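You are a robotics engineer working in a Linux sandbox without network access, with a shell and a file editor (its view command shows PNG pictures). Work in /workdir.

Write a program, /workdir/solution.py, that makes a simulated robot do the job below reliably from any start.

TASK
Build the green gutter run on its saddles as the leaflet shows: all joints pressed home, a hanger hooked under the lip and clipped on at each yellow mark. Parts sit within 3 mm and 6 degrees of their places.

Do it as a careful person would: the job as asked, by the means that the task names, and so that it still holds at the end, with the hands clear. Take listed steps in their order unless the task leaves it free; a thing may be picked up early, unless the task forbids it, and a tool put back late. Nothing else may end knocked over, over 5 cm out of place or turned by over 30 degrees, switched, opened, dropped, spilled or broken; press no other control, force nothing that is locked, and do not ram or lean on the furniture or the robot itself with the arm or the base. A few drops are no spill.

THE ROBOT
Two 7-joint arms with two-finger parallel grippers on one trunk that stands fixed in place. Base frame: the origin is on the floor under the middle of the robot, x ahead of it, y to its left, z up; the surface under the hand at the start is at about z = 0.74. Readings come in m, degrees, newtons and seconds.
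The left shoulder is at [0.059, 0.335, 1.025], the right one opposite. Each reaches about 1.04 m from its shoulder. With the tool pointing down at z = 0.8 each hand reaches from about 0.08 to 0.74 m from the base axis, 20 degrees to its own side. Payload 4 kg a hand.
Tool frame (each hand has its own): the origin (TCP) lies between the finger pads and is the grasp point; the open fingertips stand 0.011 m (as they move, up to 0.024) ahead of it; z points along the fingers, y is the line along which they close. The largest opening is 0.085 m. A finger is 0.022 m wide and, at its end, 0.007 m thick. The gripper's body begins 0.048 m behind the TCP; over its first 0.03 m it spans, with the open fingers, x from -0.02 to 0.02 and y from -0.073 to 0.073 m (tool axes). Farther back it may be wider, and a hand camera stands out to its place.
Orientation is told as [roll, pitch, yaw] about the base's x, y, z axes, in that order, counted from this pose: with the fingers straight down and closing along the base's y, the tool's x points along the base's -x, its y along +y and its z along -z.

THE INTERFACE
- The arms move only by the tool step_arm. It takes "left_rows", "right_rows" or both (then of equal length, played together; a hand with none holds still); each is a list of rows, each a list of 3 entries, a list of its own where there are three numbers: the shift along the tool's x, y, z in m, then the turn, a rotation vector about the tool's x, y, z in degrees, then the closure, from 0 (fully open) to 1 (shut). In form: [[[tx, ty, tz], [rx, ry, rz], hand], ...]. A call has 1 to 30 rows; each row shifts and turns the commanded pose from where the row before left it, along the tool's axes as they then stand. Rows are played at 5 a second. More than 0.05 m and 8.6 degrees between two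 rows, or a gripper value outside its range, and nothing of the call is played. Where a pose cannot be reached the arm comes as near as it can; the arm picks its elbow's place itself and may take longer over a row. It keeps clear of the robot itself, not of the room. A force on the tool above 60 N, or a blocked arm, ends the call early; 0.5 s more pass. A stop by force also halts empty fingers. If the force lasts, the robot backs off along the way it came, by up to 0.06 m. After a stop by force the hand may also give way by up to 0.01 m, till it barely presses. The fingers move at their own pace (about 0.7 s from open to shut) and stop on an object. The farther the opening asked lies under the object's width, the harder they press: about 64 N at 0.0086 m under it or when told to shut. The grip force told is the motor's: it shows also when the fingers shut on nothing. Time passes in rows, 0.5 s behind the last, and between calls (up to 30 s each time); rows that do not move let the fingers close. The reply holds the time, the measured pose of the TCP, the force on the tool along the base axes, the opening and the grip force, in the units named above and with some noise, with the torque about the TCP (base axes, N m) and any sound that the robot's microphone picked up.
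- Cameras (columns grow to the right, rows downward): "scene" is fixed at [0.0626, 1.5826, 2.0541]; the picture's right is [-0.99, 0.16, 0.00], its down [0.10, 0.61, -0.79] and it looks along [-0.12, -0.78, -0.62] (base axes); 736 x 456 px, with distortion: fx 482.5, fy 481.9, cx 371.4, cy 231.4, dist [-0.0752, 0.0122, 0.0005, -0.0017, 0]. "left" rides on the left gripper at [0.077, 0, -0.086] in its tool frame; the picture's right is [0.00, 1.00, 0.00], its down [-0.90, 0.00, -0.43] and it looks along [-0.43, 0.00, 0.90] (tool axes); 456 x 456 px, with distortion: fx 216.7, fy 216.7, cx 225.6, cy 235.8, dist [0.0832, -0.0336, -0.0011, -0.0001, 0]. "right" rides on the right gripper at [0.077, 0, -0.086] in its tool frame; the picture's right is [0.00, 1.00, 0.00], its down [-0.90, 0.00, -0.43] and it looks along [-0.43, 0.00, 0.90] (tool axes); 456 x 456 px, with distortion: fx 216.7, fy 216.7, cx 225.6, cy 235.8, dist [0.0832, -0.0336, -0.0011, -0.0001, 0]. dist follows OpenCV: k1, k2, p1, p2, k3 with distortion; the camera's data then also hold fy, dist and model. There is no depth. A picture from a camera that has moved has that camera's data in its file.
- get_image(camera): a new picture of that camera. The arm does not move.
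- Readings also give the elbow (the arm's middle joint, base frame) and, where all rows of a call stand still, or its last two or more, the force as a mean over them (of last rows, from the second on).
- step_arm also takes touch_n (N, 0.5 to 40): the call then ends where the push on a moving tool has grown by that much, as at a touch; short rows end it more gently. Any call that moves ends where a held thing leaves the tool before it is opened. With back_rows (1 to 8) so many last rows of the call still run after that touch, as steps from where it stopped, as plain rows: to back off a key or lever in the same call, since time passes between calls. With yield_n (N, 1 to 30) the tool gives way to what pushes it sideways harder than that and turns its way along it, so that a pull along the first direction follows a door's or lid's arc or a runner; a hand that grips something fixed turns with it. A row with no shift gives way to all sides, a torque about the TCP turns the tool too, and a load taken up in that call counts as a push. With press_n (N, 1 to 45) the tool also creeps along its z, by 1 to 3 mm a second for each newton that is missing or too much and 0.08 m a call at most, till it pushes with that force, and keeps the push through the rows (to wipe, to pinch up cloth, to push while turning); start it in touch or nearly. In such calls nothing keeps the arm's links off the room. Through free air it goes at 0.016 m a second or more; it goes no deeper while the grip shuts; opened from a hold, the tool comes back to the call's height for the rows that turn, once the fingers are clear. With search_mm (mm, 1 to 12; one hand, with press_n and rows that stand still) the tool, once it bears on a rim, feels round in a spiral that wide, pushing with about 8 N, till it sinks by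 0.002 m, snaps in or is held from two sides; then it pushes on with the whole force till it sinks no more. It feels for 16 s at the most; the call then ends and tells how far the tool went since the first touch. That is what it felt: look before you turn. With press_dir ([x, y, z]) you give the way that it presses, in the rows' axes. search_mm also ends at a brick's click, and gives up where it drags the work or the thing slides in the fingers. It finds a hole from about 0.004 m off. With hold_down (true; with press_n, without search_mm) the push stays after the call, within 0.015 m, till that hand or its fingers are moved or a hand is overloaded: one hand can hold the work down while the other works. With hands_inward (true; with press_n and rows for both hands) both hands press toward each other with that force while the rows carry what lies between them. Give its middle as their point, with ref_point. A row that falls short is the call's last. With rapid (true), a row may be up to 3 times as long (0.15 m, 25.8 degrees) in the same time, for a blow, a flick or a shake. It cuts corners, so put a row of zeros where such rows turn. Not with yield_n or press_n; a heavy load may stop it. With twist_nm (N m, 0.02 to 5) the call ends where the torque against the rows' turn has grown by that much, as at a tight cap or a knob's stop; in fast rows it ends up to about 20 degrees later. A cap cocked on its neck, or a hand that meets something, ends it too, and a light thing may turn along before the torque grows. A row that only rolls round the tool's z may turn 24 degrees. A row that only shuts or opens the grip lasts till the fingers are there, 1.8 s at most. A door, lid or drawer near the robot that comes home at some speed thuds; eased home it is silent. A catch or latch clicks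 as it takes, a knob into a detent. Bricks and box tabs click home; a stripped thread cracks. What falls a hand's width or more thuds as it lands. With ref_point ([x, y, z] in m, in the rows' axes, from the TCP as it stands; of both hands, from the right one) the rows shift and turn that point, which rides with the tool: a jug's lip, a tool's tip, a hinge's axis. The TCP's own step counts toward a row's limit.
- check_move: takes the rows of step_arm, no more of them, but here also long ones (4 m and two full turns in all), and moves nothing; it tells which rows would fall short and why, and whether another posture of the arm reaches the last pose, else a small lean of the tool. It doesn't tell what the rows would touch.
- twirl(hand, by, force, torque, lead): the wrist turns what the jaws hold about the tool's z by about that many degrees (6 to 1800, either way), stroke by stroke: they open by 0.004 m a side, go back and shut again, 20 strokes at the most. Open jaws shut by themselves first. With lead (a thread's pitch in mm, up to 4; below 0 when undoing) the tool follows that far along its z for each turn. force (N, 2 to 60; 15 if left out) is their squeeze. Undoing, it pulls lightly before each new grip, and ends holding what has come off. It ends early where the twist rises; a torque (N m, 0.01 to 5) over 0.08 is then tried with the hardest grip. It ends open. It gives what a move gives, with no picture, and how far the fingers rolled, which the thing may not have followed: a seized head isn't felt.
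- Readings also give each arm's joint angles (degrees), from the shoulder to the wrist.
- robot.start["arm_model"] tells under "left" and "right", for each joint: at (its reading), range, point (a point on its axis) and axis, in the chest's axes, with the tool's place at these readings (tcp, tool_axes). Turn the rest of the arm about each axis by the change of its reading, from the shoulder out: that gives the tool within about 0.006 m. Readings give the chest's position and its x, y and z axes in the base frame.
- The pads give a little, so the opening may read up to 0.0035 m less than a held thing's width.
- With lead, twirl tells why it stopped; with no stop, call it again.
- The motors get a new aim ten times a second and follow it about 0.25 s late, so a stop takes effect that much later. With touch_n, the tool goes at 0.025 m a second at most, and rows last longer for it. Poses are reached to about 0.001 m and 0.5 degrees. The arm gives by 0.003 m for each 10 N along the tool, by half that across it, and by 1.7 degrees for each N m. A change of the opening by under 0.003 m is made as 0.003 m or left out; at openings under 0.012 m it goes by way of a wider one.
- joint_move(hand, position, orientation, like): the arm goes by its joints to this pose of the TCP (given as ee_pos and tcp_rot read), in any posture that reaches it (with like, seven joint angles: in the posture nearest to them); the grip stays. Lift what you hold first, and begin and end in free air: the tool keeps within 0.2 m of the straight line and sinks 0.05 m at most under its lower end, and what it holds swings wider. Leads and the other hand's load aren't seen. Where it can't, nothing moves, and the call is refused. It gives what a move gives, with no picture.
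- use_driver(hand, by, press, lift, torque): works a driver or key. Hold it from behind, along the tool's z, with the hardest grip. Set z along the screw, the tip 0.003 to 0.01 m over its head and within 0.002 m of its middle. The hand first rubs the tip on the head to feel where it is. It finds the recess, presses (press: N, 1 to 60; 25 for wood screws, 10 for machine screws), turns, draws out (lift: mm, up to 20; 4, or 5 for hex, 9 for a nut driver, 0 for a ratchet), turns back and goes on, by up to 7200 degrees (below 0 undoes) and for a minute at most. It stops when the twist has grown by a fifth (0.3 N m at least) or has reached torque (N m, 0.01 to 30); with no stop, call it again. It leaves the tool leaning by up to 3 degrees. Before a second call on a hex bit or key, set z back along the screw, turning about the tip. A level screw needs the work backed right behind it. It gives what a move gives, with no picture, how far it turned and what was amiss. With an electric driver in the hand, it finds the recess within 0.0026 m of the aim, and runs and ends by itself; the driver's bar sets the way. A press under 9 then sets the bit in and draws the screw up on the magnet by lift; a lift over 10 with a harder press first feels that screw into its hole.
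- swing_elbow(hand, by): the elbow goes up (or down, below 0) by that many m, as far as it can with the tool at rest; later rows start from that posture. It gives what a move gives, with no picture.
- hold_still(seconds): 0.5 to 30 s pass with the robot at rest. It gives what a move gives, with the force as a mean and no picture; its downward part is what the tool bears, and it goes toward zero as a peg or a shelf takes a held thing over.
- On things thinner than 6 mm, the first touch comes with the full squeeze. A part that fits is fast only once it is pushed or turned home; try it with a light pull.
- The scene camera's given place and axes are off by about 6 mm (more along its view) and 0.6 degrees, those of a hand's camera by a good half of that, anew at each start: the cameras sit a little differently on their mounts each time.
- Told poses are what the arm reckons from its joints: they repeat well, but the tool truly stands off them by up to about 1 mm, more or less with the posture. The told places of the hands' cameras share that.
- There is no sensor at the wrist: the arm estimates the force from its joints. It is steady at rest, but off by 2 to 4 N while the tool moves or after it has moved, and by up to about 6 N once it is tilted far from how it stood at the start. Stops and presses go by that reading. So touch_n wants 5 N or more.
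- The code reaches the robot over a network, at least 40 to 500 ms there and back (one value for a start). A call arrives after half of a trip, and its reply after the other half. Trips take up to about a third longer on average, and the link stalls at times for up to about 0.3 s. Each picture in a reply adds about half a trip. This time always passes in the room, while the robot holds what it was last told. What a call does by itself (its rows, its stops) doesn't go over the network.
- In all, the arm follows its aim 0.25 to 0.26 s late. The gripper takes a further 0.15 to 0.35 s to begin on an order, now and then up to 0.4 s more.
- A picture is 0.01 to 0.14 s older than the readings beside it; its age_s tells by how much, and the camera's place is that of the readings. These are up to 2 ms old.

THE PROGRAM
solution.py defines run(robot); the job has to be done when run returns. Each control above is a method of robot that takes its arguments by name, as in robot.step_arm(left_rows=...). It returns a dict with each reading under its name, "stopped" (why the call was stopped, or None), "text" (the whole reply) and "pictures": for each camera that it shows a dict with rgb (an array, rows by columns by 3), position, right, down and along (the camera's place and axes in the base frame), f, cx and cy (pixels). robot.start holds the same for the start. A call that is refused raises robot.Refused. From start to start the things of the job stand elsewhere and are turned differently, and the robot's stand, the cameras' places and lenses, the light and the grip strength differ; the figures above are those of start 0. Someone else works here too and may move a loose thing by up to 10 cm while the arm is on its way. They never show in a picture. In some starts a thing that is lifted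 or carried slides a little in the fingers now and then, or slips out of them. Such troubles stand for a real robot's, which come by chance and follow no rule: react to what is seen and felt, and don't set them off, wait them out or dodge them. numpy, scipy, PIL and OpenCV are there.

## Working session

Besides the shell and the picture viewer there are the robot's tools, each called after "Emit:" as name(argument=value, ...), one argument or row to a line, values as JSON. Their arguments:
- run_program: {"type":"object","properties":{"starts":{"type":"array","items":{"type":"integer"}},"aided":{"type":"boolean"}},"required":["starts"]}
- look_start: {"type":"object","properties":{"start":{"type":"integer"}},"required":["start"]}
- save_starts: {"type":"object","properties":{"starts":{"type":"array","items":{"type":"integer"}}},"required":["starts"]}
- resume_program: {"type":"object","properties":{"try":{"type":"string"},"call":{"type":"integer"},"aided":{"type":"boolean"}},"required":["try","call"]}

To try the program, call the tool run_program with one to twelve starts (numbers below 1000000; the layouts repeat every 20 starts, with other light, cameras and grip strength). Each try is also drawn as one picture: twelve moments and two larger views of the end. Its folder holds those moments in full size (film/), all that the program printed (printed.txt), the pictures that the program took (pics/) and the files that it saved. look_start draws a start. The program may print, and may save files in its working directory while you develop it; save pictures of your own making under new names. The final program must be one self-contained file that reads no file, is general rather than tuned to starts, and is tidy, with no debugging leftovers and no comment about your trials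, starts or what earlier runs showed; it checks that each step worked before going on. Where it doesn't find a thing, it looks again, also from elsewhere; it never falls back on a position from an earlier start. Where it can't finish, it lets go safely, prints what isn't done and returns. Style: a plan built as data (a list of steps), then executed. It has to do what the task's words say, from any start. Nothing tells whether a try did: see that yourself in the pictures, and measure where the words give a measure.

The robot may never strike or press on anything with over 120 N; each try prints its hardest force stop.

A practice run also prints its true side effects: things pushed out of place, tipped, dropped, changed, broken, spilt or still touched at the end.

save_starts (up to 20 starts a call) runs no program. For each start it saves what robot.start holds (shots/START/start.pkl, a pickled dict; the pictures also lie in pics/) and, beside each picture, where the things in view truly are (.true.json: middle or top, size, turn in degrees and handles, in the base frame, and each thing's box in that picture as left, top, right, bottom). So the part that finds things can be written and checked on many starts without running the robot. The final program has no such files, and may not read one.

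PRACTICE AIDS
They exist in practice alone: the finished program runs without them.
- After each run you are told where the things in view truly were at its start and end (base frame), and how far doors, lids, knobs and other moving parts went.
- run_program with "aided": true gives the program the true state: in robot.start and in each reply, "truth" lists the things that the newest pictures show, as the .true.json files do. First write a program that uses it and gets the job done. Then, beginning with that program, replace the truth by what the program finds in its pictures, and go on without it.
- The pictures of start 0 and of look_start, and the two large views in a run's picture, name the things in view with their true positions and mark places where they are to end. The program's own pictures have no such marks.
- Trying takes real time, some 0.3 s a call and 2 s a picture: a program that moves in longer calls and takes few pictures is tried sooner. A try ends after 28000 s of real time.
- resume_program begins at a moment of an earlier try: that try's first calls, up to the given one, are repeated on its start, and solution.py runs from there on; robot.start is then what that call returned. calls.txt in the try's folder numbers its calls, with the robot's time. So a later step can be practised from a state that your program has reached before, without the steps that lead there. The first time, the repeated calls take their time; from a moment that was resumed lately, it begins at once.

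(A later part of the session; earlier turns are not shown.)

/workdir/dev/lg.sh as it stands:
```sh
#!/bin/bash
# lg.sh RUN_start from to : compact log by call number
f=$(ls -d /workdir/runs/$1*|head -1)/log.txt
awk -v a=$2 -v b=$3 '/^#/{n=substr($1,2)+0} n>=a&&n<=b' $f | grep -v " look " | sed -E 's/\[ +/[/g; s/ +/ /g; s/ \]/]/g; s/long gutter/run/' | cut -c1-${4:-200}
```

```bash
cd /workdir; cat src/j_steps.py
```

```text
# ---------------------------------------------------------------- the steps

SIDE = 15.0  # from the TCP to the flat side of the open gripper
SADDLE = -238.0  # the near face of the short gutter's first saddle
HARDEST = 54  # the most that a joint is pressed with
ATTEMPTS = 5  # at each step
HOOKING = [(-30, 110, 30), (-36, 64, 30), (-47, 63.5, 30), (-52, 65, 30), (-56.5, 67, 22), (-59, 67.5, 15),
           (-58, 67.5, 8), (-55, 67, 4), (-54, 67, 0)]  # the way of a hanger's heel: x, z and tilt


def hanger_place(y, x, z, tilt):
    """A hanger whose heel, the foot of its hook, is at this place, with its back end raised by the tilt."""
    return at(x, y, z) @ turn("y", -tilt) @ at(58.5, 0, -6)


class Job(Handling):

    # ---- pressing

    def along(self, arm, by):
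        """The arm's aim, shifted along the run."""
        return at(*(by * self.long.T[:3, 1])) @ arm.aim

    def end_post(self, arm, yaw, end, gap):
        """Where the side of an open gripper stands square before an end of the run."""
        return self.long.T @ at(8, end + arm.sign * (SIDE + gap), -5) @ down(yaw)

    def stand_by(self, arm, yaw, end):
        arm.jaws(OPEN)
        self.travel(arm, at(z=125) @ self.end_post(arm, yaw, end, 13))
        if self.track_run([self.rig.look(arm)]) < GLIMPSED and arm is self.left:
            raise Trouble("the long gutter is not where it should be")
        post = self.end_post(arm, yaw, end, 13)
        arm.go(at(z=125) @ post, at(z=30) @ post, speed=100)
        if arm.go(post, touch_n=14, may_stop=True):
            raise Trouble("something is in the way at the gutter's end")
        arm.tare()
        self.posted.append(arm)

    def squeeze(self, part, share=1.0, square=(), most=HARDEST):
        """Both hands press toward each other, harder and harder, until a part snaps home. Returns whether it did.

        With a share under 1, the right hand takes only that much of the push and a saddle the rest.
        The hands that are to stay square work against the tilt that the push gives them."""
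        arms, attitudes = self.rig.arms, {arm: arm.aim[:3, :3] for arm in square}
        span = self.left.T[1, 3] - self.right.T[1, 3]
        try:
            for want in range(5, most + 1, 4):
                if self.rig.snaps or self.left.T[1, 3] - self.right.T[1, 3] < span - 22:
                    break
                pushes = vec(*(arm.sign * arm.force @ self.long.T[:3, 1] for arm in arms))
                steps = (0.7 * (want * vec(1, share) - (pushes if share < 1 else pushes.mean()))).clip(-3, 4)
                # An arm that lags far behind its aim soon counts as blocked, so the last push is a brief one.
                last = most == HARDEST and (want > most - 4 or max(apart(arm.T, arm.aim)[0] for arm in arms) > 32)
                if last:
                    steps = max(most - pushes[0], 8) * vec(1, share ** 0.5)
                goals = {arm: self.along(arm, -arm.sign * step) for arm, step in zip(arms, steps.clip(None, 20))}
                for arm, attitude in attitudes.items():
                    goals[arm] = goals[arm] @ screw(0.7 * unscrew(pose(rotation=arm.T[:3, :3].T @ attitude)))
                ways = {arm: [T] for arm, T in goals.items()}
                if self.rig.go(ways, speed=100 if last else 15, pause=2, may_stop=True) or last:
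                    break
        finally:
            if self.rig.snaps:
                self.join(part)
            self.rig.go({arm: [arm.T] for arm in self.rig.arms}, speed=40, pause=2, may_stop=True)
        return part in self.run

    def press_home(self, arm, part, **how):
        """Lifts a sleeve that has come in low till it bears the gutter's end, which sets its height, and presses it on.

        Returns whether it snapped."""
        for _ in range(3):
            arm.go(at(z=4.5) @ arm.aim, speed=10)
            if self.squeeze(part, **how):
                return True
        return False

    def press_down(self, arm, is_home):
        """Presses straight down, harder and harder, until a part is home. Returns whether it is."""
        start = arm.aim
        for _ in range(14):
            if is_home() or arm.force[2] > HARDEST or arm.go(at(z=-4) @ arm.aim, speed=25, may_stop=True):
                break
        home = is_home()
        arm.go(start, speed=60, may_stop=True)
        return home

    def join(self, part):
        """Counts a part as fixed to the run."""
        part.T = self.long.T @ part.seat
        self.run.append(part)
        self.rig.snaps = 0
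        for arm in self.rig.arms:
            arm.load, arm.trail = None, []

    def lies_at(self, part, place, within):
        if part.T is None:
            self.seek(part)
        return part.shape.gap(part.T, self.long.T @ place) < within

    # ---- the leaflet's steps

    def put_joiner(self, joiner):
        """The joiner is held by its lip, and a saddle backs its floor against the other hand's push."""
        left, right = self.rig.arms
        self.take([joiner], [right], [joiner.seat])
        self.stand_by(left, 90, LONG)
        self.bring(right, at(0, -38, -2) @ joiner.seat)
        left.go(self.end_post(left, 90, LONG, 0), speed=20)
        self.slide_on(right, at(z=-2) @ joiner.seat)
        self.shift_run(SADDLE + JOINER + 4 - (inv(self.board.T) @ self.long.T @ joiner.seat)[1, 3])
        if not self.press_home(right, joiner, share=0.53):
            raise Trouble("the joiner does not snap")
        # The press leaves a strain in the grip that can spring the joint; it is let out while the joint is kept shut.
        left.go(self.along(left, -7), speed=15)
        self.let_go(right)
        self.withdraw(right)
        left.go(self.along(left, 17), speed=20)
        self.place_run(self.long.T @ at(y=-2))
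        self.raise_hands()

    def shift_run(self, by):
        """Both hands, which have the run between them, slide it along its saddles."""
        self.rig.go({arm: [self.along(arm, by)] for arm in self.rig.arms}, speed=30, pause=2)
        self.place_run(self.long.T @ at(y=by))

    def slide_on(self, arm, place):
        """Slides the held part along the run into its place, against the other hand.

        Where its rim catches, it is drawn back and tried a little to one side."""
        clear, goal = arm.aim, self.tool_for(arm, place)
        for x, z in ((0, 0), (2, 0), (-2, 0), (0, 2), (2, 2), (-2, 2), (0, -2)):
            aside = at(*self.long.T[:3, :3] @ (x, 0, z))
            arm.go(*([aside @ clear] if x or z else []), aside @ goal, speed=20, pause=2)
            held_apart = sum(hand.sign * (hand.T[1, 3] - hand.aim[1, 3]) for hand in self.rig.arms)
            if held_apart < 7:
                if x or z:
                    arm.go(goal, speed=10)
                return
            arm.go(aside @ clear, speed=30)
        raise Trouble(f"the {arm.load.name} catches on the way in")

    def put_short(self, short):
        left, right = self.rig.arms
        if not self.lies_at(short, at(y=-4) @ short.seat, 6):
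            self.take([short], [right], [short.seat])
            self.stand_by(left, 90, LONG)
            astray = inv(self.board.T @ self.home) @ self.long.T
            saddled = inv(astray) @ at(y=astray[1, 3] - 38) @ short.seat
            self.bring(right, at(z=16) @ saddled)
            right.go(self.tool_for(right, at(z=1.5) @ saddled), touch_n=8, may_stop=True)
            if not self.lies_at(short, saddled, 5):
                raise Trouble("the short gutter does not sink into its saddles")
            right.go(self.tool_for(right, at(0, -36, 1) @ short.seat), speed=20)
            left.go(self.end_post(left, 90, LONG, 0), speed=20)
            self.slide_on(right, at(0, -2, 0.5) @ short.seat)
            self.let_go(right)
            self.withdraw(right)
        else:
            self.stand_by(left, 90, LONG)
            left.go(self.end_post(left, 90, LONG, 0), speed=20)
        end = (inv(self.long.T) @ short.T)[1, 3] - SHORT
        self.stand_by(right, 270, end)
        right.go(self.end_post(right, 270, end, 0), speed=20)
        self.shift_run(2 - (inv(self.board.T @ self.home) @ self.long.T)[1, 3])
        if not self.squeeze(short):
            raise Trouble("the short gutter does not snap")
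        self.rig.go({arm: [self.along(arm, arm.sign * 10)] for arm in self.rig.arms}, speed=30)
        self.raise_hands()

    def read_marks(self):
        for lean, y in ((-35, 0), (-25, 0), (-35, -160), (-35, 160)):
            arm = self.left if y > 0 else self.right
            self.travel(arm, self.viewpoint(arm, apply(self.long.T, (40, y - 257 * (y == 0), 0)), (0, lean, 180), 220))
            views = [self.rig.look(arm)]
            self.track_run(views)
            for gutter in (self.long, self.named("short gutter")):
                for mark in yellow_marks(gutter, views, self.without(gutter)):
                    mark += (inv(self.long.T) @ gutter.T)[1, 3]
                    if all(abs(mark - known) > 20 for known in self.marks):
                        self.marks = sorted([*self.marks, mark])
            if len(self.marks) == 3:
                return
        raise Trouble("the three yellow marks are not found")

    def put_hanger(self, number):
        y = self.marks[number]
        way = [hanger_place(y, *point) for point in HOOKING]
        hangers = [part for part in self.loose if part.name == "hanger"]
        strayed = [part for part in hangers if part.last_seen is not None]
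        arm = self.take(strayed[:1] or hangers, self.rig.arms, [way[0], way[-1]])
        hanger = arm.load
        hanger.seat = hanger_place(y, -55, 67.5, 0)
        self.bring(arm, way[0])
        arm.go(self.tool_for(arm, way[1]), speed=60)
        self.aim_at(arm, way[1])
        arm.go(*(self.tool_for(arm, place) for place in way[2:4]), speed=20, pause=0)
        self.sight(arm)
        arm.go(*(self.tool_for(arm, place) for place in way[3:6]), speed=20, spin=10, pause=0)
        self.sight(arm)
        if np.linalg.norm(arm.force) > 12:
            raise Trouble("the hanger's hook does not go under the lip")
        for place in way[5:]:
            arm.creep(self.tool_for(arm, place), speed=20, spin=10)
        arm.creep(at(z=-5) @ arm.aim, speed=25)
        arm.go(arm.T, speed=40)
        self.let_go(arm)
        self.press_clip(arm, hanger)
        self.align_hanger(hanger)

    def press_clip(self, arm, hanger):
        """Presses a hooked hanger's clip down over the back wall with the shut fingertips, which feel its height."""
        hanger.T = self.long.T @ hanger.seat
        top = hanger.T @ at(61, 0, 30) @ leaning(15) @ at(z=-fingertip(0))
        self.withdraw(arm, 50)
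        arm.jaws(0)
        arm.settle(at(z=20) @ top, speed=100)
        arm.tare()
        arm.go(at(z=-4) @ top, speed=25)
        clipped = self.press_down(arm, lambda: arm.force[2] > 18 and abs(arm.T[2, 3] - top[2, 3]) < 2.5)
        self.withdraw(arm, 60)
        if not clipped:
            hanger.lose()
            raise Trouble("the hanger does not clip on")
        self.join(hanger)

    def off_mark(self, arm, hanger):
        """How far along the run a hanger sits from its mark, which shows under it from either side."""
        gutter = self.long if hanger.seat[1, 3] > -LONG else self.named("short gutter")
        offs, runs = [], []
        arm.jaws(OPEN)
        for lean in (-28, 28):
            self.travel(arm, self.viewpoint(arm, apply(hanger.T, (45, 0, 0)), (lean, -30, 180), 190))
            views = [self.rig.look(arm)]
            self.track_run(views)
            runs.append(self.long.T)
            if fit([hanger], views, self.things, vec(1.5, 4, 0.1, 0.1, 0.1, 0.5)) > SEEN:
                y = (inv(gutter.T) @ hanger.T)[1, 3]
                offs += [y - mark for mark in yellow_marks(gutter, views, self.without(gutter)) if abs(y - mark) < 20]
        self.place_run(runs[0] @ screw(unscrew(inv(runs[0]) @ runs[1]) / 2))
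        log('ALIGN', np.array(offs))  # DEV
        return np.mean(offs) if offs else 0.0

    def align_hanger(self, hanger):
        """Slides a clipped hanger that sits off its mark along the run, which the other hand holds.

        The shutting fingers pull it aside by the camera's error, which shows in what a slide leaves over."""
        arm, offs = self.right if hanger.seat[1, 3] < -LONG else self.left, []
        for within in (2, 2, 2.2, 2.4, 2.6):
            offs.append(self.off_mark(arm, hanger))
            if abs(offs[-1]) < within:
                return
            place, by = at(y=offs[-1]) @ hanger.seat, offs[-1] + 0.7 * sum(offs[1:])
            hanger.T = self.long.T @ place
            self.hold_run(arm.other)
            self.hold(arm, [replace(grip, tool=place @ grip.tool) for grip in hanger.grips])
            self.draw_to({arm: self.long.T @ at(y=-by) @ inv(self.long.T) @ arm.T, arm.other: arm.other.T}, 0.5)
            self.release_run()

    def align_hangers(self):
        """The hands have worked close by the hangers since these were clipped on."""
        self.check_run()
        for hanger in (part for part in self.run if part.name == "hanger"):
            self.align_hanger(hanger)

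    def carry_inward(self, arm):
        """Takes a round part low over the board to the gutter's front: lifted near an edge, it could fall off."""
        x, y, z = (inv(self.long.T) @ arm.load.T)[:3, 3]
        if z > BOARD_TOP + 20 or np.hypot(x + 105, y - HOLE[1]) < 70:
            return
        relief, highest = Relief(self.without(arm.load), 6), arm.aim[2, 3] + 45
        clear_of_run = [at(*self.long.T[:3, :3] @ (-160 - x, 0, 8)) @ arm.aim] if x > -140 else []
        at_front = [self.tool_for(arm, at(front, HOLE[1], BOARD_TOP + 8)) for front in (-105, -120, -140)]
        for goals in clear_of_run, at_front:
            for goal in filter(arm.reaches, goals):
                if relief.room(apply(goal, arm.bulk)) > 6 and all(T[2, 3] < highest for T in self.way(arm, goal)):
                    self.travel(arm, goal)
                    break

    def lower_into(self, arm, heights):
        """Lowers the held part, by sight, through these heights over its seat and on till it is borne."""
        part = arm.load
        self.carry_inward(arm)
        self.travel(arm, self.tool_for(arm, at(z=heights[0]) @ part.seat))
        for height in heights[1:]:
            self.aim_at(arm, at(z=height) @ part.seat)
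        arm.go(self.tool_for(arm, part.seat), touch_n=9, may_stop=True)
        arm.go(arm.T, speed=20)
        if not self.lies_at(part, part.seat, 13):
            raise Trouble(f"the {part.name} does not go in")

    def put_outlet(self, outlet):
        if not self.lies_at(outlet, outlet.seat, 8):
            arm = self.take([outlet], self.rig.arms, [outlet.seat])
            self.lower_into(arm, (125, 90, 36))
            self.let_go(arm, 66)
            outlet.T = self.long.T @ outlet.seat
            arm.go(outlet.T @ at(z=70) @ down(180), speed=60)
        else:
            arm = min(self.rig.arms, key=lambda arm: arm.stretch(outlet.T @ down(180)))
            self.travel(arm, outlet.T @ at(z=150) @ down(180))
        arm.jaws(44)
        arm.go(outlet.T @ at(z=65) @ down(180), speed=60)
        arm.tare()
        arm.go(outlet.T @ at(z=33 + fingertip(44)) @ down(180), speed=25)
        if not self.press_down(arm, lambda: self.rig.snaps > 0):
            outlet.lose()
            raise Trouble("the outlet does not snap")
        self.join(outlet)
        self.withdraw(arm, 100)
        self.check_run()  # a fingertip that slides off the flange takes the run along

    def put_strainer(self, strainer):
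        if not self.lies_at(strainer, strainer.seat, 4):
            arm = self.take([strainer], self.rig.arms, [strainer.seat])
            self.lower_into(arm, (115, 70, 28))
            self.let_go(arm, 68)
            self.withdraw(arm)
            agree = fit([strainer], [self.rig.look(arm)], self.things, vec(2, 2, 5, 4, 4, 0.1))
            if agree < SEEN or not self.lies_at(strainer, strainer.seat, 5):
                strainer.lose()
                raise Trouble("the strainer is not seen in the outlet")
        self.join(strainer)

    def carry_cap(self, arm):
        """Takes a cap to the run's end so low that, should it slip, it meets the board before it leaves the pads."""
        cap = arm.load
        place = at(0, arm.sign * 45, -2) @ cap.seat
        for _ in range(4):
            stand, way = arm.aim, self.way(arm, self.tool_for(arm, place))
            if arm.go(*way, touch_n=9, may_stop=True):
                arm.go(way[0], speed=30)
            else:
                self.sight_across(arm)
                if cap.shape.gap(arm.held, inv(arm.grip.tool)) < 10:
                    arm.trail = []
                    return
                stand = self.long.T @ at(z=cap.slot[2, 3] + 2) @ place @ arm.grip.tool
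            arm.go(at(z=-2) @ stand, touch_n=7, may_stop=True)
            self.let_go(arm, 13)
            arm.settle(stand, speed=30)
            self.grasp(cap, arm, arm.grip, stand)
        raise Trouble(f"the {cap.name} keeps sliding in the fingers")

    def press_cap(self, arm):
        """Presses a held cap on, while the other hand backs the run. If it does not snap, it is drawn back."""
        cap, other = arm.load, arm.other
        if arm is self.left:
            end = self.named("short gutter").seat[1, 3] - SHORT
            self.stand_by(other, 90, end)
            other.go(self.end_post(other, 90, end, 0), speed=20)
        else:
            self.hold(other, cap_grips(self.named("left cap")))
        arm.settle(self.tool_for(arm, at(0, arm.sign * 22, -2) @ cap.seat), speed=40, spin=10)
        arm.tare()
        self.slide_on(arm, at(0, arm.sign * 1.5, -2) @ cap.seat)
        low = arm.T[2, 3]
        snapped = self.press_home(arm, cap, square=[arm], most=45)
        arm.go(at(z=low + 3 - arm.T[2, 3]) @ arm.aim, speed=10)
        if snapped:
            self.let_go(arm, 15)
        else:
            arm.go(self.tool_for(arm, at(0, arm.sign * 45, 1) @ cap.seat), speed=30)
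        if arm is self.left:
            other.go(self.along(other, -10), speed=30)
        else:
            other.jaws(15)
        return snapped

    def put_cap(self, cap):
        arm = self.take([cap], [self.left if cap.name == "left cap" else self.right], [cap.seat])
        for _ in range(3):  # it may slide in the fingers after it has been looked at
            self.carry_cap(arm)
            if self.press_cap(arm):
                return self.raise_hands()
            self.posted = []
            self.withdraw(arm.other)
        raise Trouble(f"the {cap.name} does not snap")

    def carry_run(self, goal):
        """Both hands, which hold the run, take it to a pose in step with each other."""
        start, six = self.long.T, unscrew(inv(self.long.T) @ goal)
        shares = np.linspace(0, 1, int(self.long.shape.gap(start, goal) / 3) + 2)[1:]
        moves = [start @ screw(share * six) @ inv(start) for share in shares]
        self.rig.go({arm: [move @ arm.aim for move in moves] for arm in self.rig.arms}, pause=0)
        self.place_run(goal)

    def centre_run(self, within=1.2):
        """Sets the run back where the long gutter lay at first, with a hand on the back wall near each end."""
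        for leeway in (0, 0.5, 1, 1.5):
            self.inspect()
            home = self.board.T @ self.home
            if max(part.shape.gap(part.T, home @ inv(self.long.T) @ part.T) for part in self.run) < within + leeway:
                return
            for arm in self.rig.arms:
                self.hold_run(arm)
            goals = {arm: home @ inv(self.long.T) @ arm.T for arm in self.rig.arms}
            if self.off_saddles:  # it has to go over their cheeks
                lifted = at(z=max(8, 16 + home[2, 3] - self.long.T[2, 3])) @ self.long.T
                for T in lifted, at(z=14) @ home, at(z=3) @ home:
                    self.carry_run(T)
            self.draw_to(goals, 0.7)
            self.place_run(home)
            self.release_run()
        raise Trouble("the run does not come to lie in its place")

    def stand_clear(self):
        """Backs both hands out and lays down what they hold."""
        for arm in sorted(self.rig.arms, key=lambda arm: bool(arm.load)):
            if arm.load:
                arm.retrace()
            elif arm.trail:
                arm.aim = arm.T
                arm.jaws(max(arm.width + 16 * (arm.closure == 1), 18))
                self.withdraw(arm)
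        if self.home is not None:
            self.raise_hands()
        for arm in self.rig.arms:
            if arm.load:
                self.put_down(arm)
            arm.jaws(OPEN)

    def count_losses(self):
        """After a joint has come apart: finds the part that has to be put on again."""
        views = self.inspect()
        ends = [part for part in self.run[1:] if part.slot is not None]
        gone = [cap for cap in ends if fit([cap], views, self.things, vec(1, 1, 1, 1, 1, 1)) < SEEN]
        for part in gone or [part for part in self.run if part.name in ("joiner", "short gutter")][-1:]:
            self.run.remove(part)
            part.lose()
        self.rig.snaps = self.rig.pops = 0

    def recover(self):
        """Makes ready for another attempt: the hands empty, the run on its saddles."""
        self.stand_clear()
        if self.rig.pops:
            self.count_losses()
        if self.home is not None:
            self.centre_run(6)


@dataclass
class Step:
    what: str
    action: Callable
    part: str = None  # the part that it puts on the run
    number: int = None  # which hanger
    failures: int = 0
    finished: bool = False

    def done(self, job):
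        if self.part is None:
            return self.finished
        return sum(part.name == self.part for part in job.run) > (self.number or 0)

    def carry_out(self, job):
        arguments = [] if self.part is None else [job.named(self.part) if self.number is None else self.number]
        self.action(job, *arguments)
        if job.rig.pops:
            raise Trouble("a joint has come apart")
        self.finished = True


def plan():
    return [Step("find the board and the parts", Job.survey),
            Step("press the joiner onto the long gutter", Job.put_joiner, "joiner"),
            Step("press the short gutter into the joiner", Job.put_short, "short gutter"),
            Step("find the yellow marks", Job.read_marks),
            *(Step(f"hook and clip on hanger {number + 1}", Job.put_hanger, "hanger", number) for number in range(3)),
            Step("press the outlet into its hole", Job.put_outlet, "outlet"),
            Step("set the strainer into the outlet", Job.put_strainer, "strainer"),
            Step("press on the left cap", Job.put_cap, "left cap"),
            Step("press on the right cap", Job.put_cap, "right cap"),
            Step("see that each hanger sits at its mark", Job.align_hangers),
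            Step("set the run in its place on the saddles", Job.centre_run)]


def execute(job, steps):
    """Carries out the steps in their order; after a trouble it goes on with the first one that is not done."""
    troubled, refused = False, job.rig.robot.Refused
    while todo := [step for step in steps if not step.done(job)]:
        step = todo[0]
        if step.failures == ATTEMPTS:
            with suppress(Trouble, refused):
                job.stand_clear()
            print("not done:", "; ".join(step.what for step in todo))
            return
        try:
            if troubled:
                job.recover()
            else:
                step.carry_out(job)
            troubled = False
        except (Trouble, refused) as trouble:
            print(f"{step.what}: {trouble}")
            troubled = True
            step.failures += 1
    print("the gutter run is built")


def run(robot):
    execute(Job(robot), plan())
```

```bash
cd /workdir; dev/lg.sh 118_start699 143 153 170; echo ......; dev/lg.sh 118_start699 378 420 170; sed -n '/^def yellow_marks/,/^def /p' src/*.py
```

```text
#143 [299] R[58.2 -275.1 113.9][0.1 -15.5 179.8] F[-4 1 10] w0.0 d7.7 
#144 [300] R[58.8 -275.2 113.7][0.1 -15.8 179.7] F[-4 1 15] w0.0 d11.5 
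#145 [301] R[59.8 -274.9 113.7][0.1 -16.2 179.7] F[-4 1 19] w0.0 d15.6 
#146 [303] R[57.3 -275.1 114.][0.1 -15.2 179.8] F[-3 2 5] w0.0 d3.7 
#147 [304] R[41.2 -275.2 169.4][0.1 -15. 179.7] F[0 3 2] w0.0 d2.5 
#148 [306] R[41.3 -275. 169.4][0.1 -15. 179.8] F[0 3 2] w85.3 d0.2 
#149 [309] R[-59.2 -214.7 150.1][-28. -30.3 180.1] F[-2 2 2] w85.3 d1.2 
 fit 0.59 n179 run [1.8 -11.6 43.9] [0. 0. 0.1] moved[1.3 -1.2 0.] err[-1.2 -0.6 -1.1] y-90.0 t0
 fit 0.53 n157 hanger [4.8 -275.6 80.3] [-0. 0. 0.2] moved[-1.1 0.6 -0.] err[-1.2 -0.6 -1.7] y-90.0 t0
#151 [312] R[-52.7 -329.1 139.][28. -29.9 180.] F[-1 3 3] w85.3 d0.3 
 fit 0.93 n365 run [2. -10.3 43.9] [0. 0. -0.] moved[0.1 1.3 0.] err[-1. 0.7 -1.1] y-90.0 t0
 fit 0.62 n159 hanger [4. -274.9 80.3] [0. 0. -0.1] moved[-1.4 0. -0.] err[-2. 0.1 -1.7] y-90.0 t0
ALIGN [15. 0.5 -0.3 -16.6]
=== hook and clip on hanger 2 (state 152)
--- put_hanger [1] real 499
--- take [] real 499
#153 [318] L[-191.1 339.9 248.8][0.1 0.1 180.3] F[0 -2 1] w85.3 d1.3 
......
#378 [719] L[17.2 153.2 137.9][0.3 0.2 180.6] F[0 1 1] w14.8 d0.6 R[17.9 -361.8 138.1][-0.2 0.6 180.] F[0 1 2] w14.8 d0.6 
=== see that each hanger sits at its mark (state 378)
--- inspect [] real 1057
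#379 [722] L[-116.2 140.4 166.9][-0.1 -25.1 179.6] F[2 -1 3] w14.8 d0.5 R[-116.1 -209.7 167.7][0.1 -24.7 180.1] F[0 1 2] w14.8 d0.6 
#382 [725] L[-33. 50.9 199.8][-0.1 0. 180.] F[-1 0 2] w14.8 d1.1 R[-33.8 -350. 200.4][-0.1 -0.2 179.8] F[-1 0 2] w14.8 d0.6 
 fit 0.99 n834 board [-70.9 -109.8 -20.3] [0. 0. -0.] moved[-0. -0.1 -0.] 
 fit 0.65 n1080 run [2.1 -8.6 43.9] [0. 0. -0.1] moved[1.9 -0.7 -0.] err[-0.9 -0.6 -1.1] y-90.0 t0
#385 [730] R[-33.9 -349.6 200.6][-0.1 -0.3 179.8] F[-1 0 2] w85.3 d0.5 
#386 [733] L[-191.3 339.3 251.1][-0.1 0. 180.] F[1 1 3] w14.8 d2.6 
#387 [736] R[-57.4 -212.4 151.6][-28.1 -30.1 179.9] F[-1 1 3] w85.3 d0.5 
 fit 0.69 n204 run [1.8 -8.8 43.9] [0. 0. 0.] moved[-0.3 -0.2 0.] err[-1.2 -0.8 -1.1] y-90.0 t0
 fit 0.54 n156 hanger [4.3 -273.5 80.3] [-0. 0. 0.] moved[-1. -0.1 -0.] err[-0.7 -0.5 -1.7] y-90.0 t0
#389 [740] R[-57.6 -334.3 151.2][28.4 -29.8 180.4] F[0 -2 3] w85.3 d0.6 
 fit 0.63 n383 run [2.4 -7. 43.9] [0. 0. -0.2] moved[0.6 1.8 -0.] err[-0.6 1. -1.1] y-90.0 t0
 fit 0.61 n157 hanger [3.8 -272.5 80.3] [-0. 0. -0.2] moved[-1.3 -0.9 -0.] err[-1.2 0.5 -1.7] y-90.0 t0
ALIGN [15.2 0.3 -0.1]
--- hold ['left'] real 1078
#391 [742] L[-191.1 339.6 250.8][0.4 0. 180.1] F[1 0 3] w18.0 d0.5 
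BENT left 735.2669315067897 [683.9 122. 1039.1 0. 0. 269.9]
#392 [746] L[65.1 63.7 111.2][0.1 0.2 269.9] F[2 0 4] w18.0 d3.6 
#393 [748] L[63.8 62.3 118.6][0.1 -0.3 270.] F[1 0 3] w18.0 d1.5 
#394 [749] L[63.9 61.6 116.5][0.1 0.2 270.] F[2 -1 2] w18.0 d0.8 
#395 [752] L[63.9 62. 68.3][0.1 0.2 270.] F[0 0 5] w18.0 d0.9 
#396 [753] L[64.2 62.1 68.6][0.1 0.1 270.1] F[0 0 4] w2.5 d0.6 
--- hold ['right'] real 1089
#397 [755] R[-57.6 -334.3 151.2][28.4 -29.7 180.3] F[0 -2 3] w40.0 d0.0 
#398 [757] R[-1.9 -267.1 132.8][-0. -15. 179.6] F[1 -1 1] w40.0 d0.5 
#399 [758] R[-2.8 -267.3 136.2][0.1 -15.1 180.1] F[1 0 2] w40.0 d0.2 
#400 [761] R[8.8 -267.7 89.9][0.1 -15. 180.1] F[-1 -2 2] w40.0 d0.8 
#401 [763] R[9.2 -270.2 90.2][-0.6 -15. 179.4] F[-1 -6 4] w22.0 d2.9 
#402 [764] L[63.9 62.1 68.7][-0. 0.1 270.] F[-1 3 -1] w2.5 d1.9 R[9.3 -272.5 90.3][-0.4 -15. 179.7] F[1 3 1] w22.0 d2.9 
#403 [766] L[63.9 61.6 68.6][-0.1 0.1 270.] F[-1 -5 -3] w2.5 d2.4 R[9.3 -273.3 90.3][-0.2 -15. 179.8] F[1 6 1] w22.0 d2.1 
#404 [767] L[63.9 61.8 68.6][-0.2 0.1 269.9] F[-3 -8 -4] w2.5 d2.2 R[9.2 -274. 90.2][-0.5 -15. 179.7] F[1 8 1] w22.0 d1.4 
#405 [768] L[64.3 62.7 68.6][-0.2 0.1 269.9] F[-3 -9 -4] w2.5 d1.2 R[9.2 -274.9 90.2][-0.7 -14.9 179.6] F[1 8 1] w22.0 d0.5 
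#406 [770] L[64.7 63.2 68.7][-0.2 0.1 269.9] F[-3 -8 -3] w2.5 d0.8 R[9. -275.8 90.1][-0.6 -14.9 179.3] F[1 8 2] w22.0 d0.5 
#407 [772] L[64.7 63.1 68.7][-0.2 0. 269.9] F[-2 -2 -4] w18.7 d0.9 
#408 [773] R[9.5 -279.6 89.3][-1.4 -14.9 178.7] F[-1 4 -2] w37.4 d4.3 
#409 [775] L[65.3 68.6 139.7][0.7 0.1 270.3] F[0 -2 -3] w18.7 d5.4 
#410 [777] L[65.2 68.5 139.3][0.7 0.1 270.3] F[-1 -1 -4] w85.0 d0.4 
#411 [778] R[-9.1 -278.2 157.][-1.5 -14.9 178.6] F[2 4 -2] w37.4 d0.7 
#412 [780] R[-9.1 -278.1 157.][-1.4 -14.9 178.7] F[2 4 -2] w85.3 d0.1 
BENT left 735.2463090447056 [685.3 128.6 1037.2 0.7 0.1 270.3]
#413 [784] L[-189.7 341. 248.5][-0.2 0.2 180.2] F[1 0 -2] w85.3 d0.9 
#414 [787] R[-57.2 -206.9 151.][-27.8 -30.2 180.] F[2 6 -4] w85.3 d0.3 
 fit 0.72 n196 run [1.2 -9.3 43.9] [0. 0. -0.2] moved[-0.8 -1.4 0.] err[-0.8 -0.3 -1.1] y-90.0 t0
 fit 0.47 n151 hanger [2.6 -278.5 80.3] [-0. 0. -0.1] moved[-1.3 -4.6 -0.] err[-0.4 -0.5 -1.7] y-90.0 t0
#416 [790] R[-59.1 -339.3 151.6][28.1 -29.8 180.] F[0 6 0] w85.3 d0.8 
 fit 0.63 n387 run [1.5 -7.8 43.9] [0. 0. -0.4] moved[0.3 1.5 -0.] err[-0.5 1.2 -1.1] y-90.0 t0
 fit 0.61 n157 hanger [2. -277.6 80.3] [-0. 0. -0.4] moved[-1.3 -5.2 -0.] err[-1. 0.4 -1.7] y-90.0 t0
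ALIGN [-4.1 -3.2]
--- hold ['left'] real 1152
#418 [793] L[-189.3 340.7 248.5][-0.2 0.2 180.2] F[1 0 -3] w18.4 d0.5 
BENT left 733.9849947847671 [683.5 121.2 1036.5 0. 0. 269.7]
#419 [797] L[62.7 59.8 114.7][-0.1 -0.2 269.4] F[2 1 -1] w18.4 d1.7 
#420 [798] L[64. 61.2 116.8][0.2 0.1 269.8] F[1 0 -3] w18.4 d0.6 
def yellow_marks(gutter, views, others):
    """Where along a gutter the marks on the inside of its back wall are."""
    ys = np.arange(gutter.shape.cloud[:, 1].min() + 5, gutter.shape.cloud[:, 1].max() - 5, 0.5)
    wall = apply(gutter.T, [[(GUTTER[2][0], y, z) for z in (20, 30, 40, 50)] for y in ys])
    total, count = np.zeros((2, len(ys)))
    for view in views:
        eye, uv = view.T[:3, 3], view.pixels(wall)
        stuff, depth, _ = cast(eye, wall.reshape(-1, 3) - eye, [gutter, *others, *view.near])
        weight = view.shows(uv, 3) & ((stuff == GREY) & (depth > 0.99)).reshape(uv.shape[:2])
        weight = weight * ((unit(wall - eye) @ gutter.T[:3, 0]) > 0.15)
        total += np.sum(weight * sample(view.tones, uv)[..., 1], axis=1)
        count += weight.sum(axis=1)
    warm = total / count.clip(1)
    warm = np.where(count > 1, warm - np.median(warm[count > 1] if count.max() > 1 else 0), 0)
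    runs, number = label(warm > 0.12)
    return [float(np.average(ys[runs == k], weights=warm[runs == k] - 0.12)) for k in range(1, number + 1)
            if 5 < np.sum(runs == k) < 24 and warm[runs == k].max() > 0.22]


def edge_field(view):
```

```bash
cd /workdir; cat dev/vm.py; python3 dev/vm.py 118_start699 150 152 388 390; ls runs/118_start699 | head -30
```

```text
import sys,pickle,cv2,numpy as np
d=sys.argv[1]; ims=[]
for n in sys.argv[2:]:
    im=cv2.imdecode(pickle.load(open(f'/workdir/runs/{d}/v{int(n):03d}.pkl','rb'))['pic']['rgb'],1)[:,:,::-1]
    im=cv2.rotate(np.ascontiguousarray(im),cv2.ROTATE_180); cv2.putText(im,n,(4,16),0,0.55,(0,255,255),1); ims.append(im)
while len(ims)%3: ims.append(ims[0]*0)
cv2.imwrite('/tmp/m.png',np.vstack([np.hstack(ims[i:i+3]) for i in range(0,len(ims),3)]))
calls.txt
film
film.png
joints.txt
log.txt
pics
printed.txt
s029.pkl
s062.pkl
s107.pkl
s109.pkl
s152.pkl
s197.pkl
s243.pkl
s279.pkl
s316.pkl
s347.pkl
s378.pkl
s511.pkl
solution.py
v004.pkl
v005.pkl
v007.pkl
v008.pkl
v010.pkl
v011.pkl
v013.pkl
v014.pkl
v016.pkl
v017.pkl
```

View /tmp/m.png

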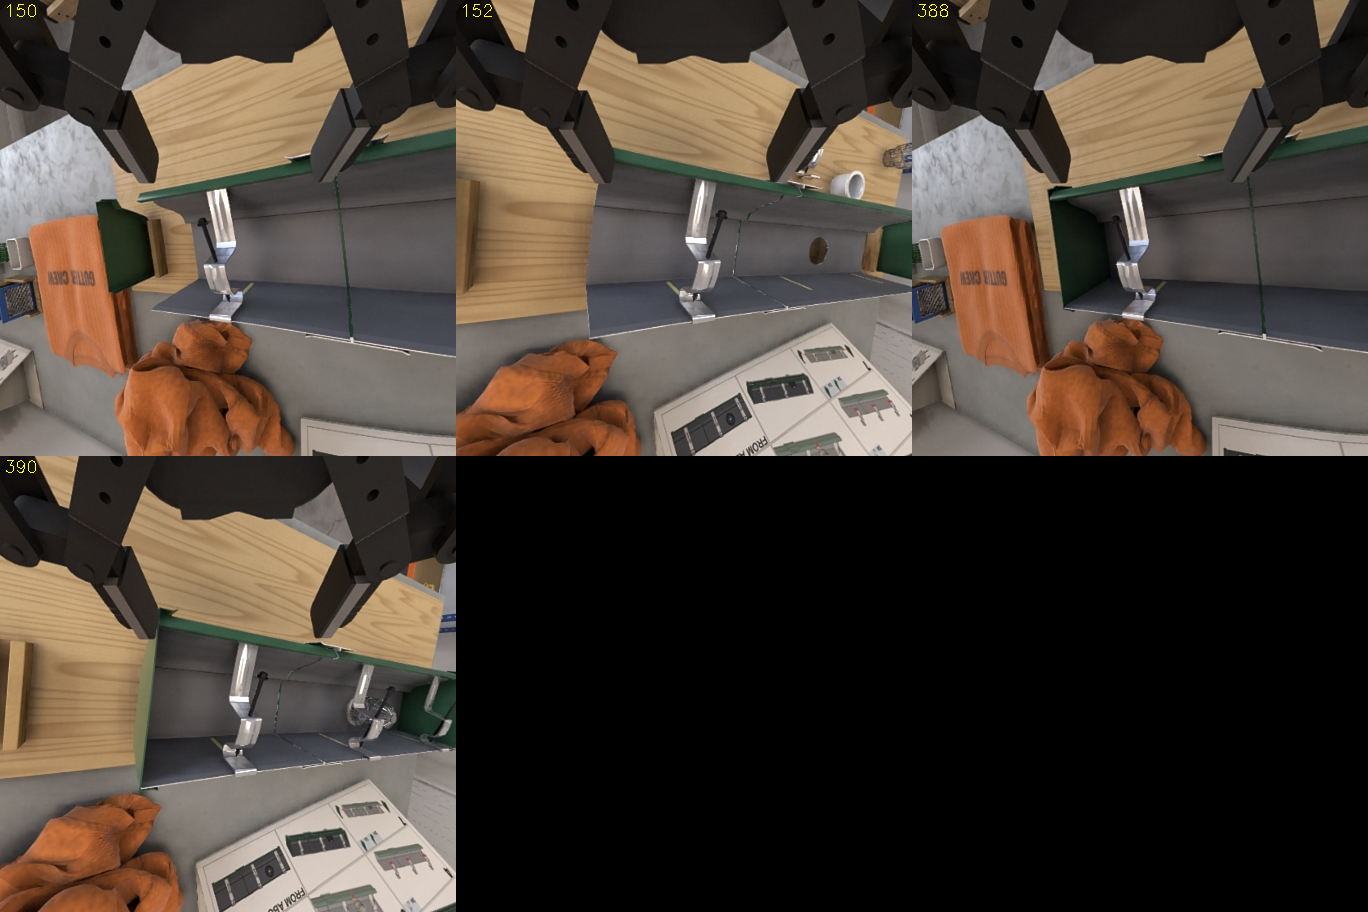

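```bash
cd /workdir; cat dev/lib.py | head -60; grep -n "def tones" -A14 src/*.py; ls /tmp/t1*.py; for r in runs/118_start*; do echo $r; grep ALIGN $r/log.txt | tr '\n' ' '; echo; done
```

```text
import glob,pickle,time,sys,os
os.chdir('/workdir')
for _f in sorted(glob.glob('/workdir/src/[a-y]_*.py')): exec(compile(open(_f).read(),_f,'exec'),globals())
np.set_printoptions(suppress=True,precision=2,linewidth=170)
def truth(T,name): return [t for t in T if name in t['name']]
def tile(ims,cols,out='/workdir/pics/m.png'):
    h=max(i.shape[0] for i in ims);w=max(i.shape[1] for i in ims);rows=(len(ims)+cols-1)//cols
    M=np.zeros((h*rows,w*cols,3),np.uint8)
    for k,i in enumerate(ims): M[k//cols*h:k//cols*h+i.shape[0],k%cols*w:k%cols*w+i.shape[1]]=i
    cv2.imwrite(out,M)
import functools
hand_shape=functools.lru_cache(None)(hand_shape)
def shapes(): return dict(long=gutter_shape(LONG,HOLE),short=gutter_shape(SHORT),joiner=joiner_shape(),lcap=cap_shape(-1),rcap=cap_shape(1),hanger=hanger_shape(),outlet=outlet_shape(),strainer=strainer_shape(),board=board_shape())
def true_things(T,S):
    out=[]
    for t in T:
        n=t['name']; c=np.array(t['centre'])*1000; yaw=t.get('yaw',0)
        if 'long' in n: out.append(Thing('long',S['long'],pose(c)@turn('z',yaw+90)@at(0,0,-45)))
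        elif 'short' in n: out.append(Thing('short',S['short'],pose(c)@turn('z',yaw)@at(0,0,-45)))
        elif 'joiner' in n: out.append(Thing('joiner',S['joiner'],pose(c)@turn('z',yaw)@at(0,0,-43)))
        elif 'left-hand' in n: out.append(Thing('lcap',S['lcap'],pose(c)@at(0,7,-43)))
        elif 'right-hand' in n: out.append(Thing('rcap',S['rcap'],pose(c)@at(0,-7,-43)))
        elif 'hanger' in n: out.append(Thing('hanger',S['hanger'],pose(c)@turn('z',yaw+90)@at(0,0,-21)))
        elif 'outlet' in n: out.append(Thing('outlet',S['outlet'],pose(c)@at(0,0,-16.5)))
        elif 'strainer' in n: out.append(Thing('strainer',S['strainer'],pose(c)@at(0,0,-37.5)))
    return out
def handthings(hands): return [Thing('hand',hand_shape(round(w)),pose(p,R)) for p,R,w in hands]
def load_survey(f,S):
    d=pickle.load(open(f,'rb')); G=d['G']; cf=f.replace('.pkl','_cal.pkl')
    cams=pickle.load(open(cf,'rb')) if os.path.exists(cf) else {}
    views=[]; out={}
    for side in ('left','right'):
        cam=Camera(); vs=[View(v['pic'],cam,handthings(v['hands'])) for v in d['views'] if v['side']==side]
        if side in cams: cam.error,z=cams[side]
        else:
            xs,ys=np.meshgrid(np.arange(-245,105.),np.arange(-545,345.),indexing='ij'); grid=np.stack([xs+G[0],ys+G[1],0*xs],-1)
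            z=calibrate(cam,vs[1:],grid,752.)
        out[side]=(cam.error,z); cam.level=z
        for i,v in enumerate(vs): v.side=side; v.tag=f'{side[0]}{i}'
        views+=vs
    pickle.dump(out,open(cf,'wb'))
    T=list(d['start'])
    for v in d['views']:
        for t in v['truth'] or []:
            if not any(t['name']==u['name'] and t['centre']==u['centre'] for u in T): T.append(t)
    th=true_things(T,S); th.append(Thing('board',S['board'],at(round(G[0]/10)*10,G[1],788)))
    return views,th,G
PAL=np.array([(60,140,200),(0,160,0),(130,110,110),(255,200,200),(255,0,255),(255,255,255),(0,0,0),(0,255,255),(0,0,160),(70,70,70)],np.uint8)
def render(view,things,step=1):
    u,v=np.meshgrid(np.arange(0,456,step),np.arange(0,456,step)); rays=view.rays(np.stack([u,v],-1))*100
    st=np.concatenate([cast(view.T[:3,3],r,things+view.near)[0] for r in np.array_split(rays,20)])
    return st.reshape(u.shape)
def overlay(view,things,s=2,box=None,match=False,only=None,gain=1.0,edges=()):
    x0,y0,x1,y1=box or (0,0,456,456)
    im=cv2.resize((255*(view.rgb[y0:y1,x0:x1,::-1]/255)**(1/gain)).astype(np.uint8),None,fx=s,fy=s,interpolation=cv2.INTER_CUBIC)
    def dot(uv,c,r=1):
        for p in uv: cv2.circle(im,tuple(np.round(((p-(x0,y0)+0.5)*s-0.5)*8).astype(int)),int(r*8),c,-1,cv2.LINE_AA,3)
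    for t in things:
        if only and t.name not in only: continue
        o=Outline(view,t,[x for x in things if x is not t])
src/c_camera.py:46:    def tones(self):
src/c_camera.py-47-        return self.raw_tones - self.camera.wood.astype(np.float32)
src/c_camera.py-48-
src/c_camera.py-49-    def wood_tone(self):
src/c_camera.py-50-        """How the board's wood looks: the common tone nearest to what the tone of the black fingers foretells."""
src/c_camera.py-51-        uv = np.stack(np.meshgrid(*(np.arange(0.0, size, 8) for size in self.rgb.shape[1::-1])), -1).reshape(-1, 2)
src/c_camera.py-52-        fingers = cast(self.T[:3, 3], 100 * self.rays(uv), self.near)[0] == HAND
src/c_camera.py-53-        tone = np.median(sample(self.raw_tones, uv[fingers]), axis=0) + (1.17, 0.51, 0.08)
src/c_camera.py-54-        tones = self.raw_tones[self.raw_tones[..., 0] > tone[0] - 0.7]
src/c_camera.py-55-        for reach in (0.15, 0.1, 0.1):
src/c_camera.py-56-            like = tones[np.hypot(tones[:, 1] - tone[1], 3 * (tones[:, 2] - tone[2])) < reach]
src/c_camera.py-57-            tone = np.median(like, axis=0) if len(like) > 500 else tone
src/c_camera.py-58-        return tone
src/c_camera.py-59-
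src/c_camera.py-60-    def pixels(self, points):
/tmp/t1.py
/tmp/t10.py
/tmp/t11.py
/tmp/t12.py
/tmp/t13.py
/tmp/t14.py
/tmp/t15.py
/tmp/t16.py
runs/118_start682
ALIGN [-0.4 -0.5] ALIGN [-0.1  0.5] ALIGN [-0.7  0.5] ALIGN [-0.  -0.1] ALIGN [-0.8  0.6] ALIGN [-1.2  0.6] 
runs/118_start687
ALIGN [14.7  0.1  0.4] ALIGN [-6.1] ALIGN [1.4 3.8] ALIGN [2.1 2.9] ALIGN [1.2 1.8] ALIGN [-1.1  0.8] ALIGN [-1.  1.] ALIGN [1.2 1.9] ALIGN [-1.4  1.3] ALIGN [-1.5  1.5] 
runs/118_start690
ALIGN [-0.1  0.3] ALIGN [0.4 1.2] ALIGN [-1.7 -1.2] ALIGN [-0.1  0.6] ALIGN [0.5 1.3] ALIGN [-2.3 -0.8] 
runs/118_start691
ALIGN [0.8 1.2] ALIGN [-1.8 -0.5] ALIGN [-1.3  0.1] ALIGN [1.  1.3] ALIGN [-1.8 -0.1] ALIGN [-2.4  0.3] 
runs/118_start693
ALIGN [-0.2 -1.1] ALIGN [-1.6 -0.2] ALIGN [-1.5 -0.1] ALIGN [-0.1 -0.7] ALIGN [-2.   0.4] ALIGN [-2.1  0.1] 
runs/118_start699
ALIGN [ 15.    0.5  -0.3 -16.6] ALIGN [1.1 1.9] ALIGN [-1.5 -0.2] ALIGN [15.2  0.3 -0.1] ALIGN [-4.1 -3.2] ALIGN [3.6] ALIGN [16.6  1.2  0.5] ALIGN [] ALIGN [0.6 2.2] ALIGN [-1.8  0. ] 
```

```bash
cd /workdir; cat dev/hooks.py | head -150
```

```text
# ================= DEV HOOKS
import pickle,time,os,traceback
np.set_printoptions(suppress=True,precision=1,linewidth=200)
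_log=open('log.txt','w',buffering=1)
J=open('joints.txt','w',buffering=1)
def log(*a): print(*a,file=_log)
class D: n=0; job=None; truth=None; pic=0; G=np.zeros(3); t0=time.time(); depth=0
_NAMES={'long gutter':'long','short gutter':'short','left cap':'left-hand','right cap':'right-hand'}
def _truth(t):
    if not D.truth or t.name=='board': return ''
    c=[u for u in D.truth if _NAMES.get(t.name,t.name) in u['name']]
    if not c: return ''
    p=apply(t.T,t.shape.cloud); m=t.middle; u=min(c,key=lambda u:np.linalg.norm(np.array(u['centre'])*1000-m))
    return f"err{m-np.array(u['centre'])*1000} y{u.get('yaw')} t{u.get('tilt')}"
def _pose(t): return f"{t.name} {t.middle-D.G} {Rot.from_matrix(t.T[:3,:3]).as_euler('xyz',degrees=True)}"
_call=Rig.call
def call(self,control,**k):
    r=_call(self,control,**k); D.n+=1; l=self.now
    s=' '.join(x for x in l['text'].split('\n') if x.startswith('heard') or 'reach' in x)
    out=f"#{D.n} [{l['clock']:.0f}]"
    for a in self.arms:
        if f'{a.side}_rows' in k or k.get('hand')==a.side:
            st=stance(a.T); out+=f" {a.side[0].upper()}{st[:3]-D.G}{st[3:]} F{a.force.round().astype(int)} w{a.width:.1f} d{apart(a.T,a.aim)[0]:.1f}"
            J.write(f"{D.n} {a.side} {a.read('joint angles')} {a.read('elbow')*1000} {a.read('wrist_force')}\n")
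    log(out,(r or '')[:90],s[:70]); return r
Rig.call=call
def look(self,arm):
    r=self.robot.get_image(camera=arm.side); D.n+=1; D.truth=r.get('truth'); pic=r['pictures'][arm.side]
    v=View(pic,arm.camera,[a.hand for a in self.arms]); v.n=D.n; j=D.job
    pickle.dump(dict(pic={k:(cv2.imencode('.png',x)[1] if k=='rgb' else x) for k,x in pic.items()},side=arm.side,truth=D.truth,hands=[(a.T,a.width) for a in self.arms],error=arm.camera.error,wood=arm.camera.wood,
        things=[(t.name,t.T) for t in j.things],load=[j.things.index(a.load) if a.load in j.things else None for a in self.arms],run=[j.things.index(t) for t in j.run if t in j.things]),open(f'v{D.n:03d}.pkl','wb'))
    log(f"#{D.n} look {arm.side}"); return v
Rig.look=look
def _wrapfit(f,name):
    def g(things,*a,**k):
        D.depth+=1; before=things[0].T
        try: r=f(things,*a,**k)
        finally: D.depth-=1
        if not D.depth:
            t=things[0]; mv='' if before is None else f"moved{t.middle-apply(before,t.shape.middle)}"
            log(f"     {name} {r:.2f} n{getattr(fit0,'n',0) or getattr(globals()['fit'],'n',0)} {getattr(globals()['best_fit'],'all','') if name=='best' else ''} {_pose(t)} {mv} {_truth(t)}")
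        return r
    return g
fit0=fit; fit=_wrapfit(fit,'fit'); best_fit=_wrapfit(best_fit,'best')
_init=Bench.__init__
def init(self,robot): D.job=self; _init(self,robot)
Bench.__init__=init
def _wrapstep(cls,name):
    f=getattr(cls,name)
    def g(self,*a,**k):
        log(f"--- {name} {[getattr(x,'name',getattr(x,'side',x)) for x in a if not isinstance(x,(list,tuple,np.ndarray))]} real {time.time()-D.t0:.0f}")
        try: r=f(self,*a,**k)
        except Exception as e:
            log('!!!',name,type(e).__name__,e if isinstance(e,Trouble) else traceback.format_exc()); raise
        if name=='find_board': D.G=np.r_[np.round(self.long.T[:2,3]/10)*10,788]
        if name in('survey','read_marks'): log('marks',np.array(self.marks),'level',self.level,[a.camera.error for a in self.rig.arms])
        return r
    setattr(cls,name,g)
for _n in dir(Job):
    if _n.startswith('put_') or _n in STEPS_LOGGED: _wrapstep(Job,_n)

_follow=Likeness.follow
def follow(self,view,part,tool):
    r=_follow(self,view,part,tool); log(f"     follow {r:.2f} {Likeness.info[0]} {_pose(part)} {_truth(part)}"); return r
Likeness.follow=follow

# state for resumed runs
def _save(job,name):
    pickle.dump(dict(G=D.G,things=[t.T for t in (job.board,job.long,*job.parts)],seats=[p.seat for p in job.parts],run=[job.parts.index(p) for p in job.run[1:]],home=job.home,marks=job.marks,
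        cams=[(a.camera.error,a.camera.wood) for a in job.rig.arms],closure=[a.closure for a in job.rig.arms],aims=[a.aim for a in job.rig.arms]),open(name,'wb'))
def _load(job,name):
    d=pickle.load(open(name,'rb')); D.G=d['G']
    for t,T in zip((job.board,job.long,*job.parts),d['things']): t.T=T
    for p,s in zip(job.parts,d['seats']): p.seat=s
    job.run+=[job.parts[i] for i in d['run']]; job.home=d['home']; job.marks=d['marks']
    for a,c,cl,aim in zip(job.rig.arms,d['cams'],d['closure'],d['aims']): a.camera.error,a.camera.wood=c; a.closure=cl; a.aim=aim
_carry=Step.carry_out
def carry_out(self,job):
    if job.home is not None: _save(job,f's{D.n:03d}.pkl')
    log(f'=== {self.what} (state {D.n})'); return _carry(self,job)
Step.carry_out=carry_out
_can=Arm.can_pass
def can_pass(self,*way):
    r=_can(self,*way); D.n+=1; log(f'#{D.n} can_pass',self.side,r,stance(way[1])-np.r_[D.G,0,0,0],stance(way[-1])-np.r_[D.G,0,0,0]); return r
Arm.can_pass=can_pass
```

```bash
cd /workdir; sed -n 60,140p dev/lib.py | grep -n "def loadv" -A22; cat /tmp/t16.py | head -50
```

```text
31:def loadv(run,n):
32-    f=glob.glob(f'/workdir/runs/{run}*/v{n:03d}.pkl')[0]; d=pickle.load(open(f,'rb')); pic=dict(d['pic']); pic['rgb']=cv2.imdecode(pic['rgb'],1)
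33-    cam=Camera(); cam.error=d['error']; cam.wood=d['wood']
34-    v=View(pic,cam,[Thing('hand',hand_shape(round(w)),T) for T,w in d['hands']]); v.side=d['side']; v.tag=f'{run}.{n}'; v.truth=d['truth']
35-    k=0 if v.side=='left' else 1; v.tool=d['hands'][k][0]; v.width=d['hands'][k][1]
36-    th=[Thing(nm,SH()[nm],T) for nm,T in d['things']]; v.load=None if d['load'][k] is None else th[d['load'][k]]; v.run=[th[i] for i in d['run']]
37-    return v,th
38-def tr(v,t):
39-    N={'long gutter':'long','short gutter':'short','left cap':'left-hand','right cap':'right-hand'}
40-    c=[u for u in v.truth or [] if N.get(t.name,t.name) in u['name']]
41-    return min(c,key=lambda u:np.linalg.norm(np.array(u['centre'])*1000-t.middle)) if c else None
exec(open('/workdir/dev/lib.py').read())
h=hanger_shape(); 
# dense hanger points
P=[]
for f in h.faces:
    for a in np.linspace(0,1,12):
        for b in np.linspace(0,1,12): P.append((1-a)*((1-b)*f[0]+b*f[1])+a*((1-b)*f[3]+b*f[2]))
P=apply(hanger_place(115,-55,67.5,0),np.array(P)); print('hanger top',P[:,2].max(), 'hump x', P[P[:,2]>87,0].min())
def dense(s):
    Q=[]
    for f in s.faces:
        for a in np.linspace(0,1,25):
            for b in np.linspace(0,1,25): Q.append((1-a)*((1-b)*f[0]+b*f[1])+a*((1-b)*f[3]+b*f[2]))
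    return np.array(Q)
tree=cKDTree(P)
for w in (2,12,15):
    Q=dense(hand_shape(w))
    for x in (17,30,38):
        print('w',w,'x',x,[ (z,round(float(tree.query(apply(at(x,161.2,z)@leaning(0),Q))[0].min()),1)) for z in (58,61,64,66,68,70,72,74)])
```

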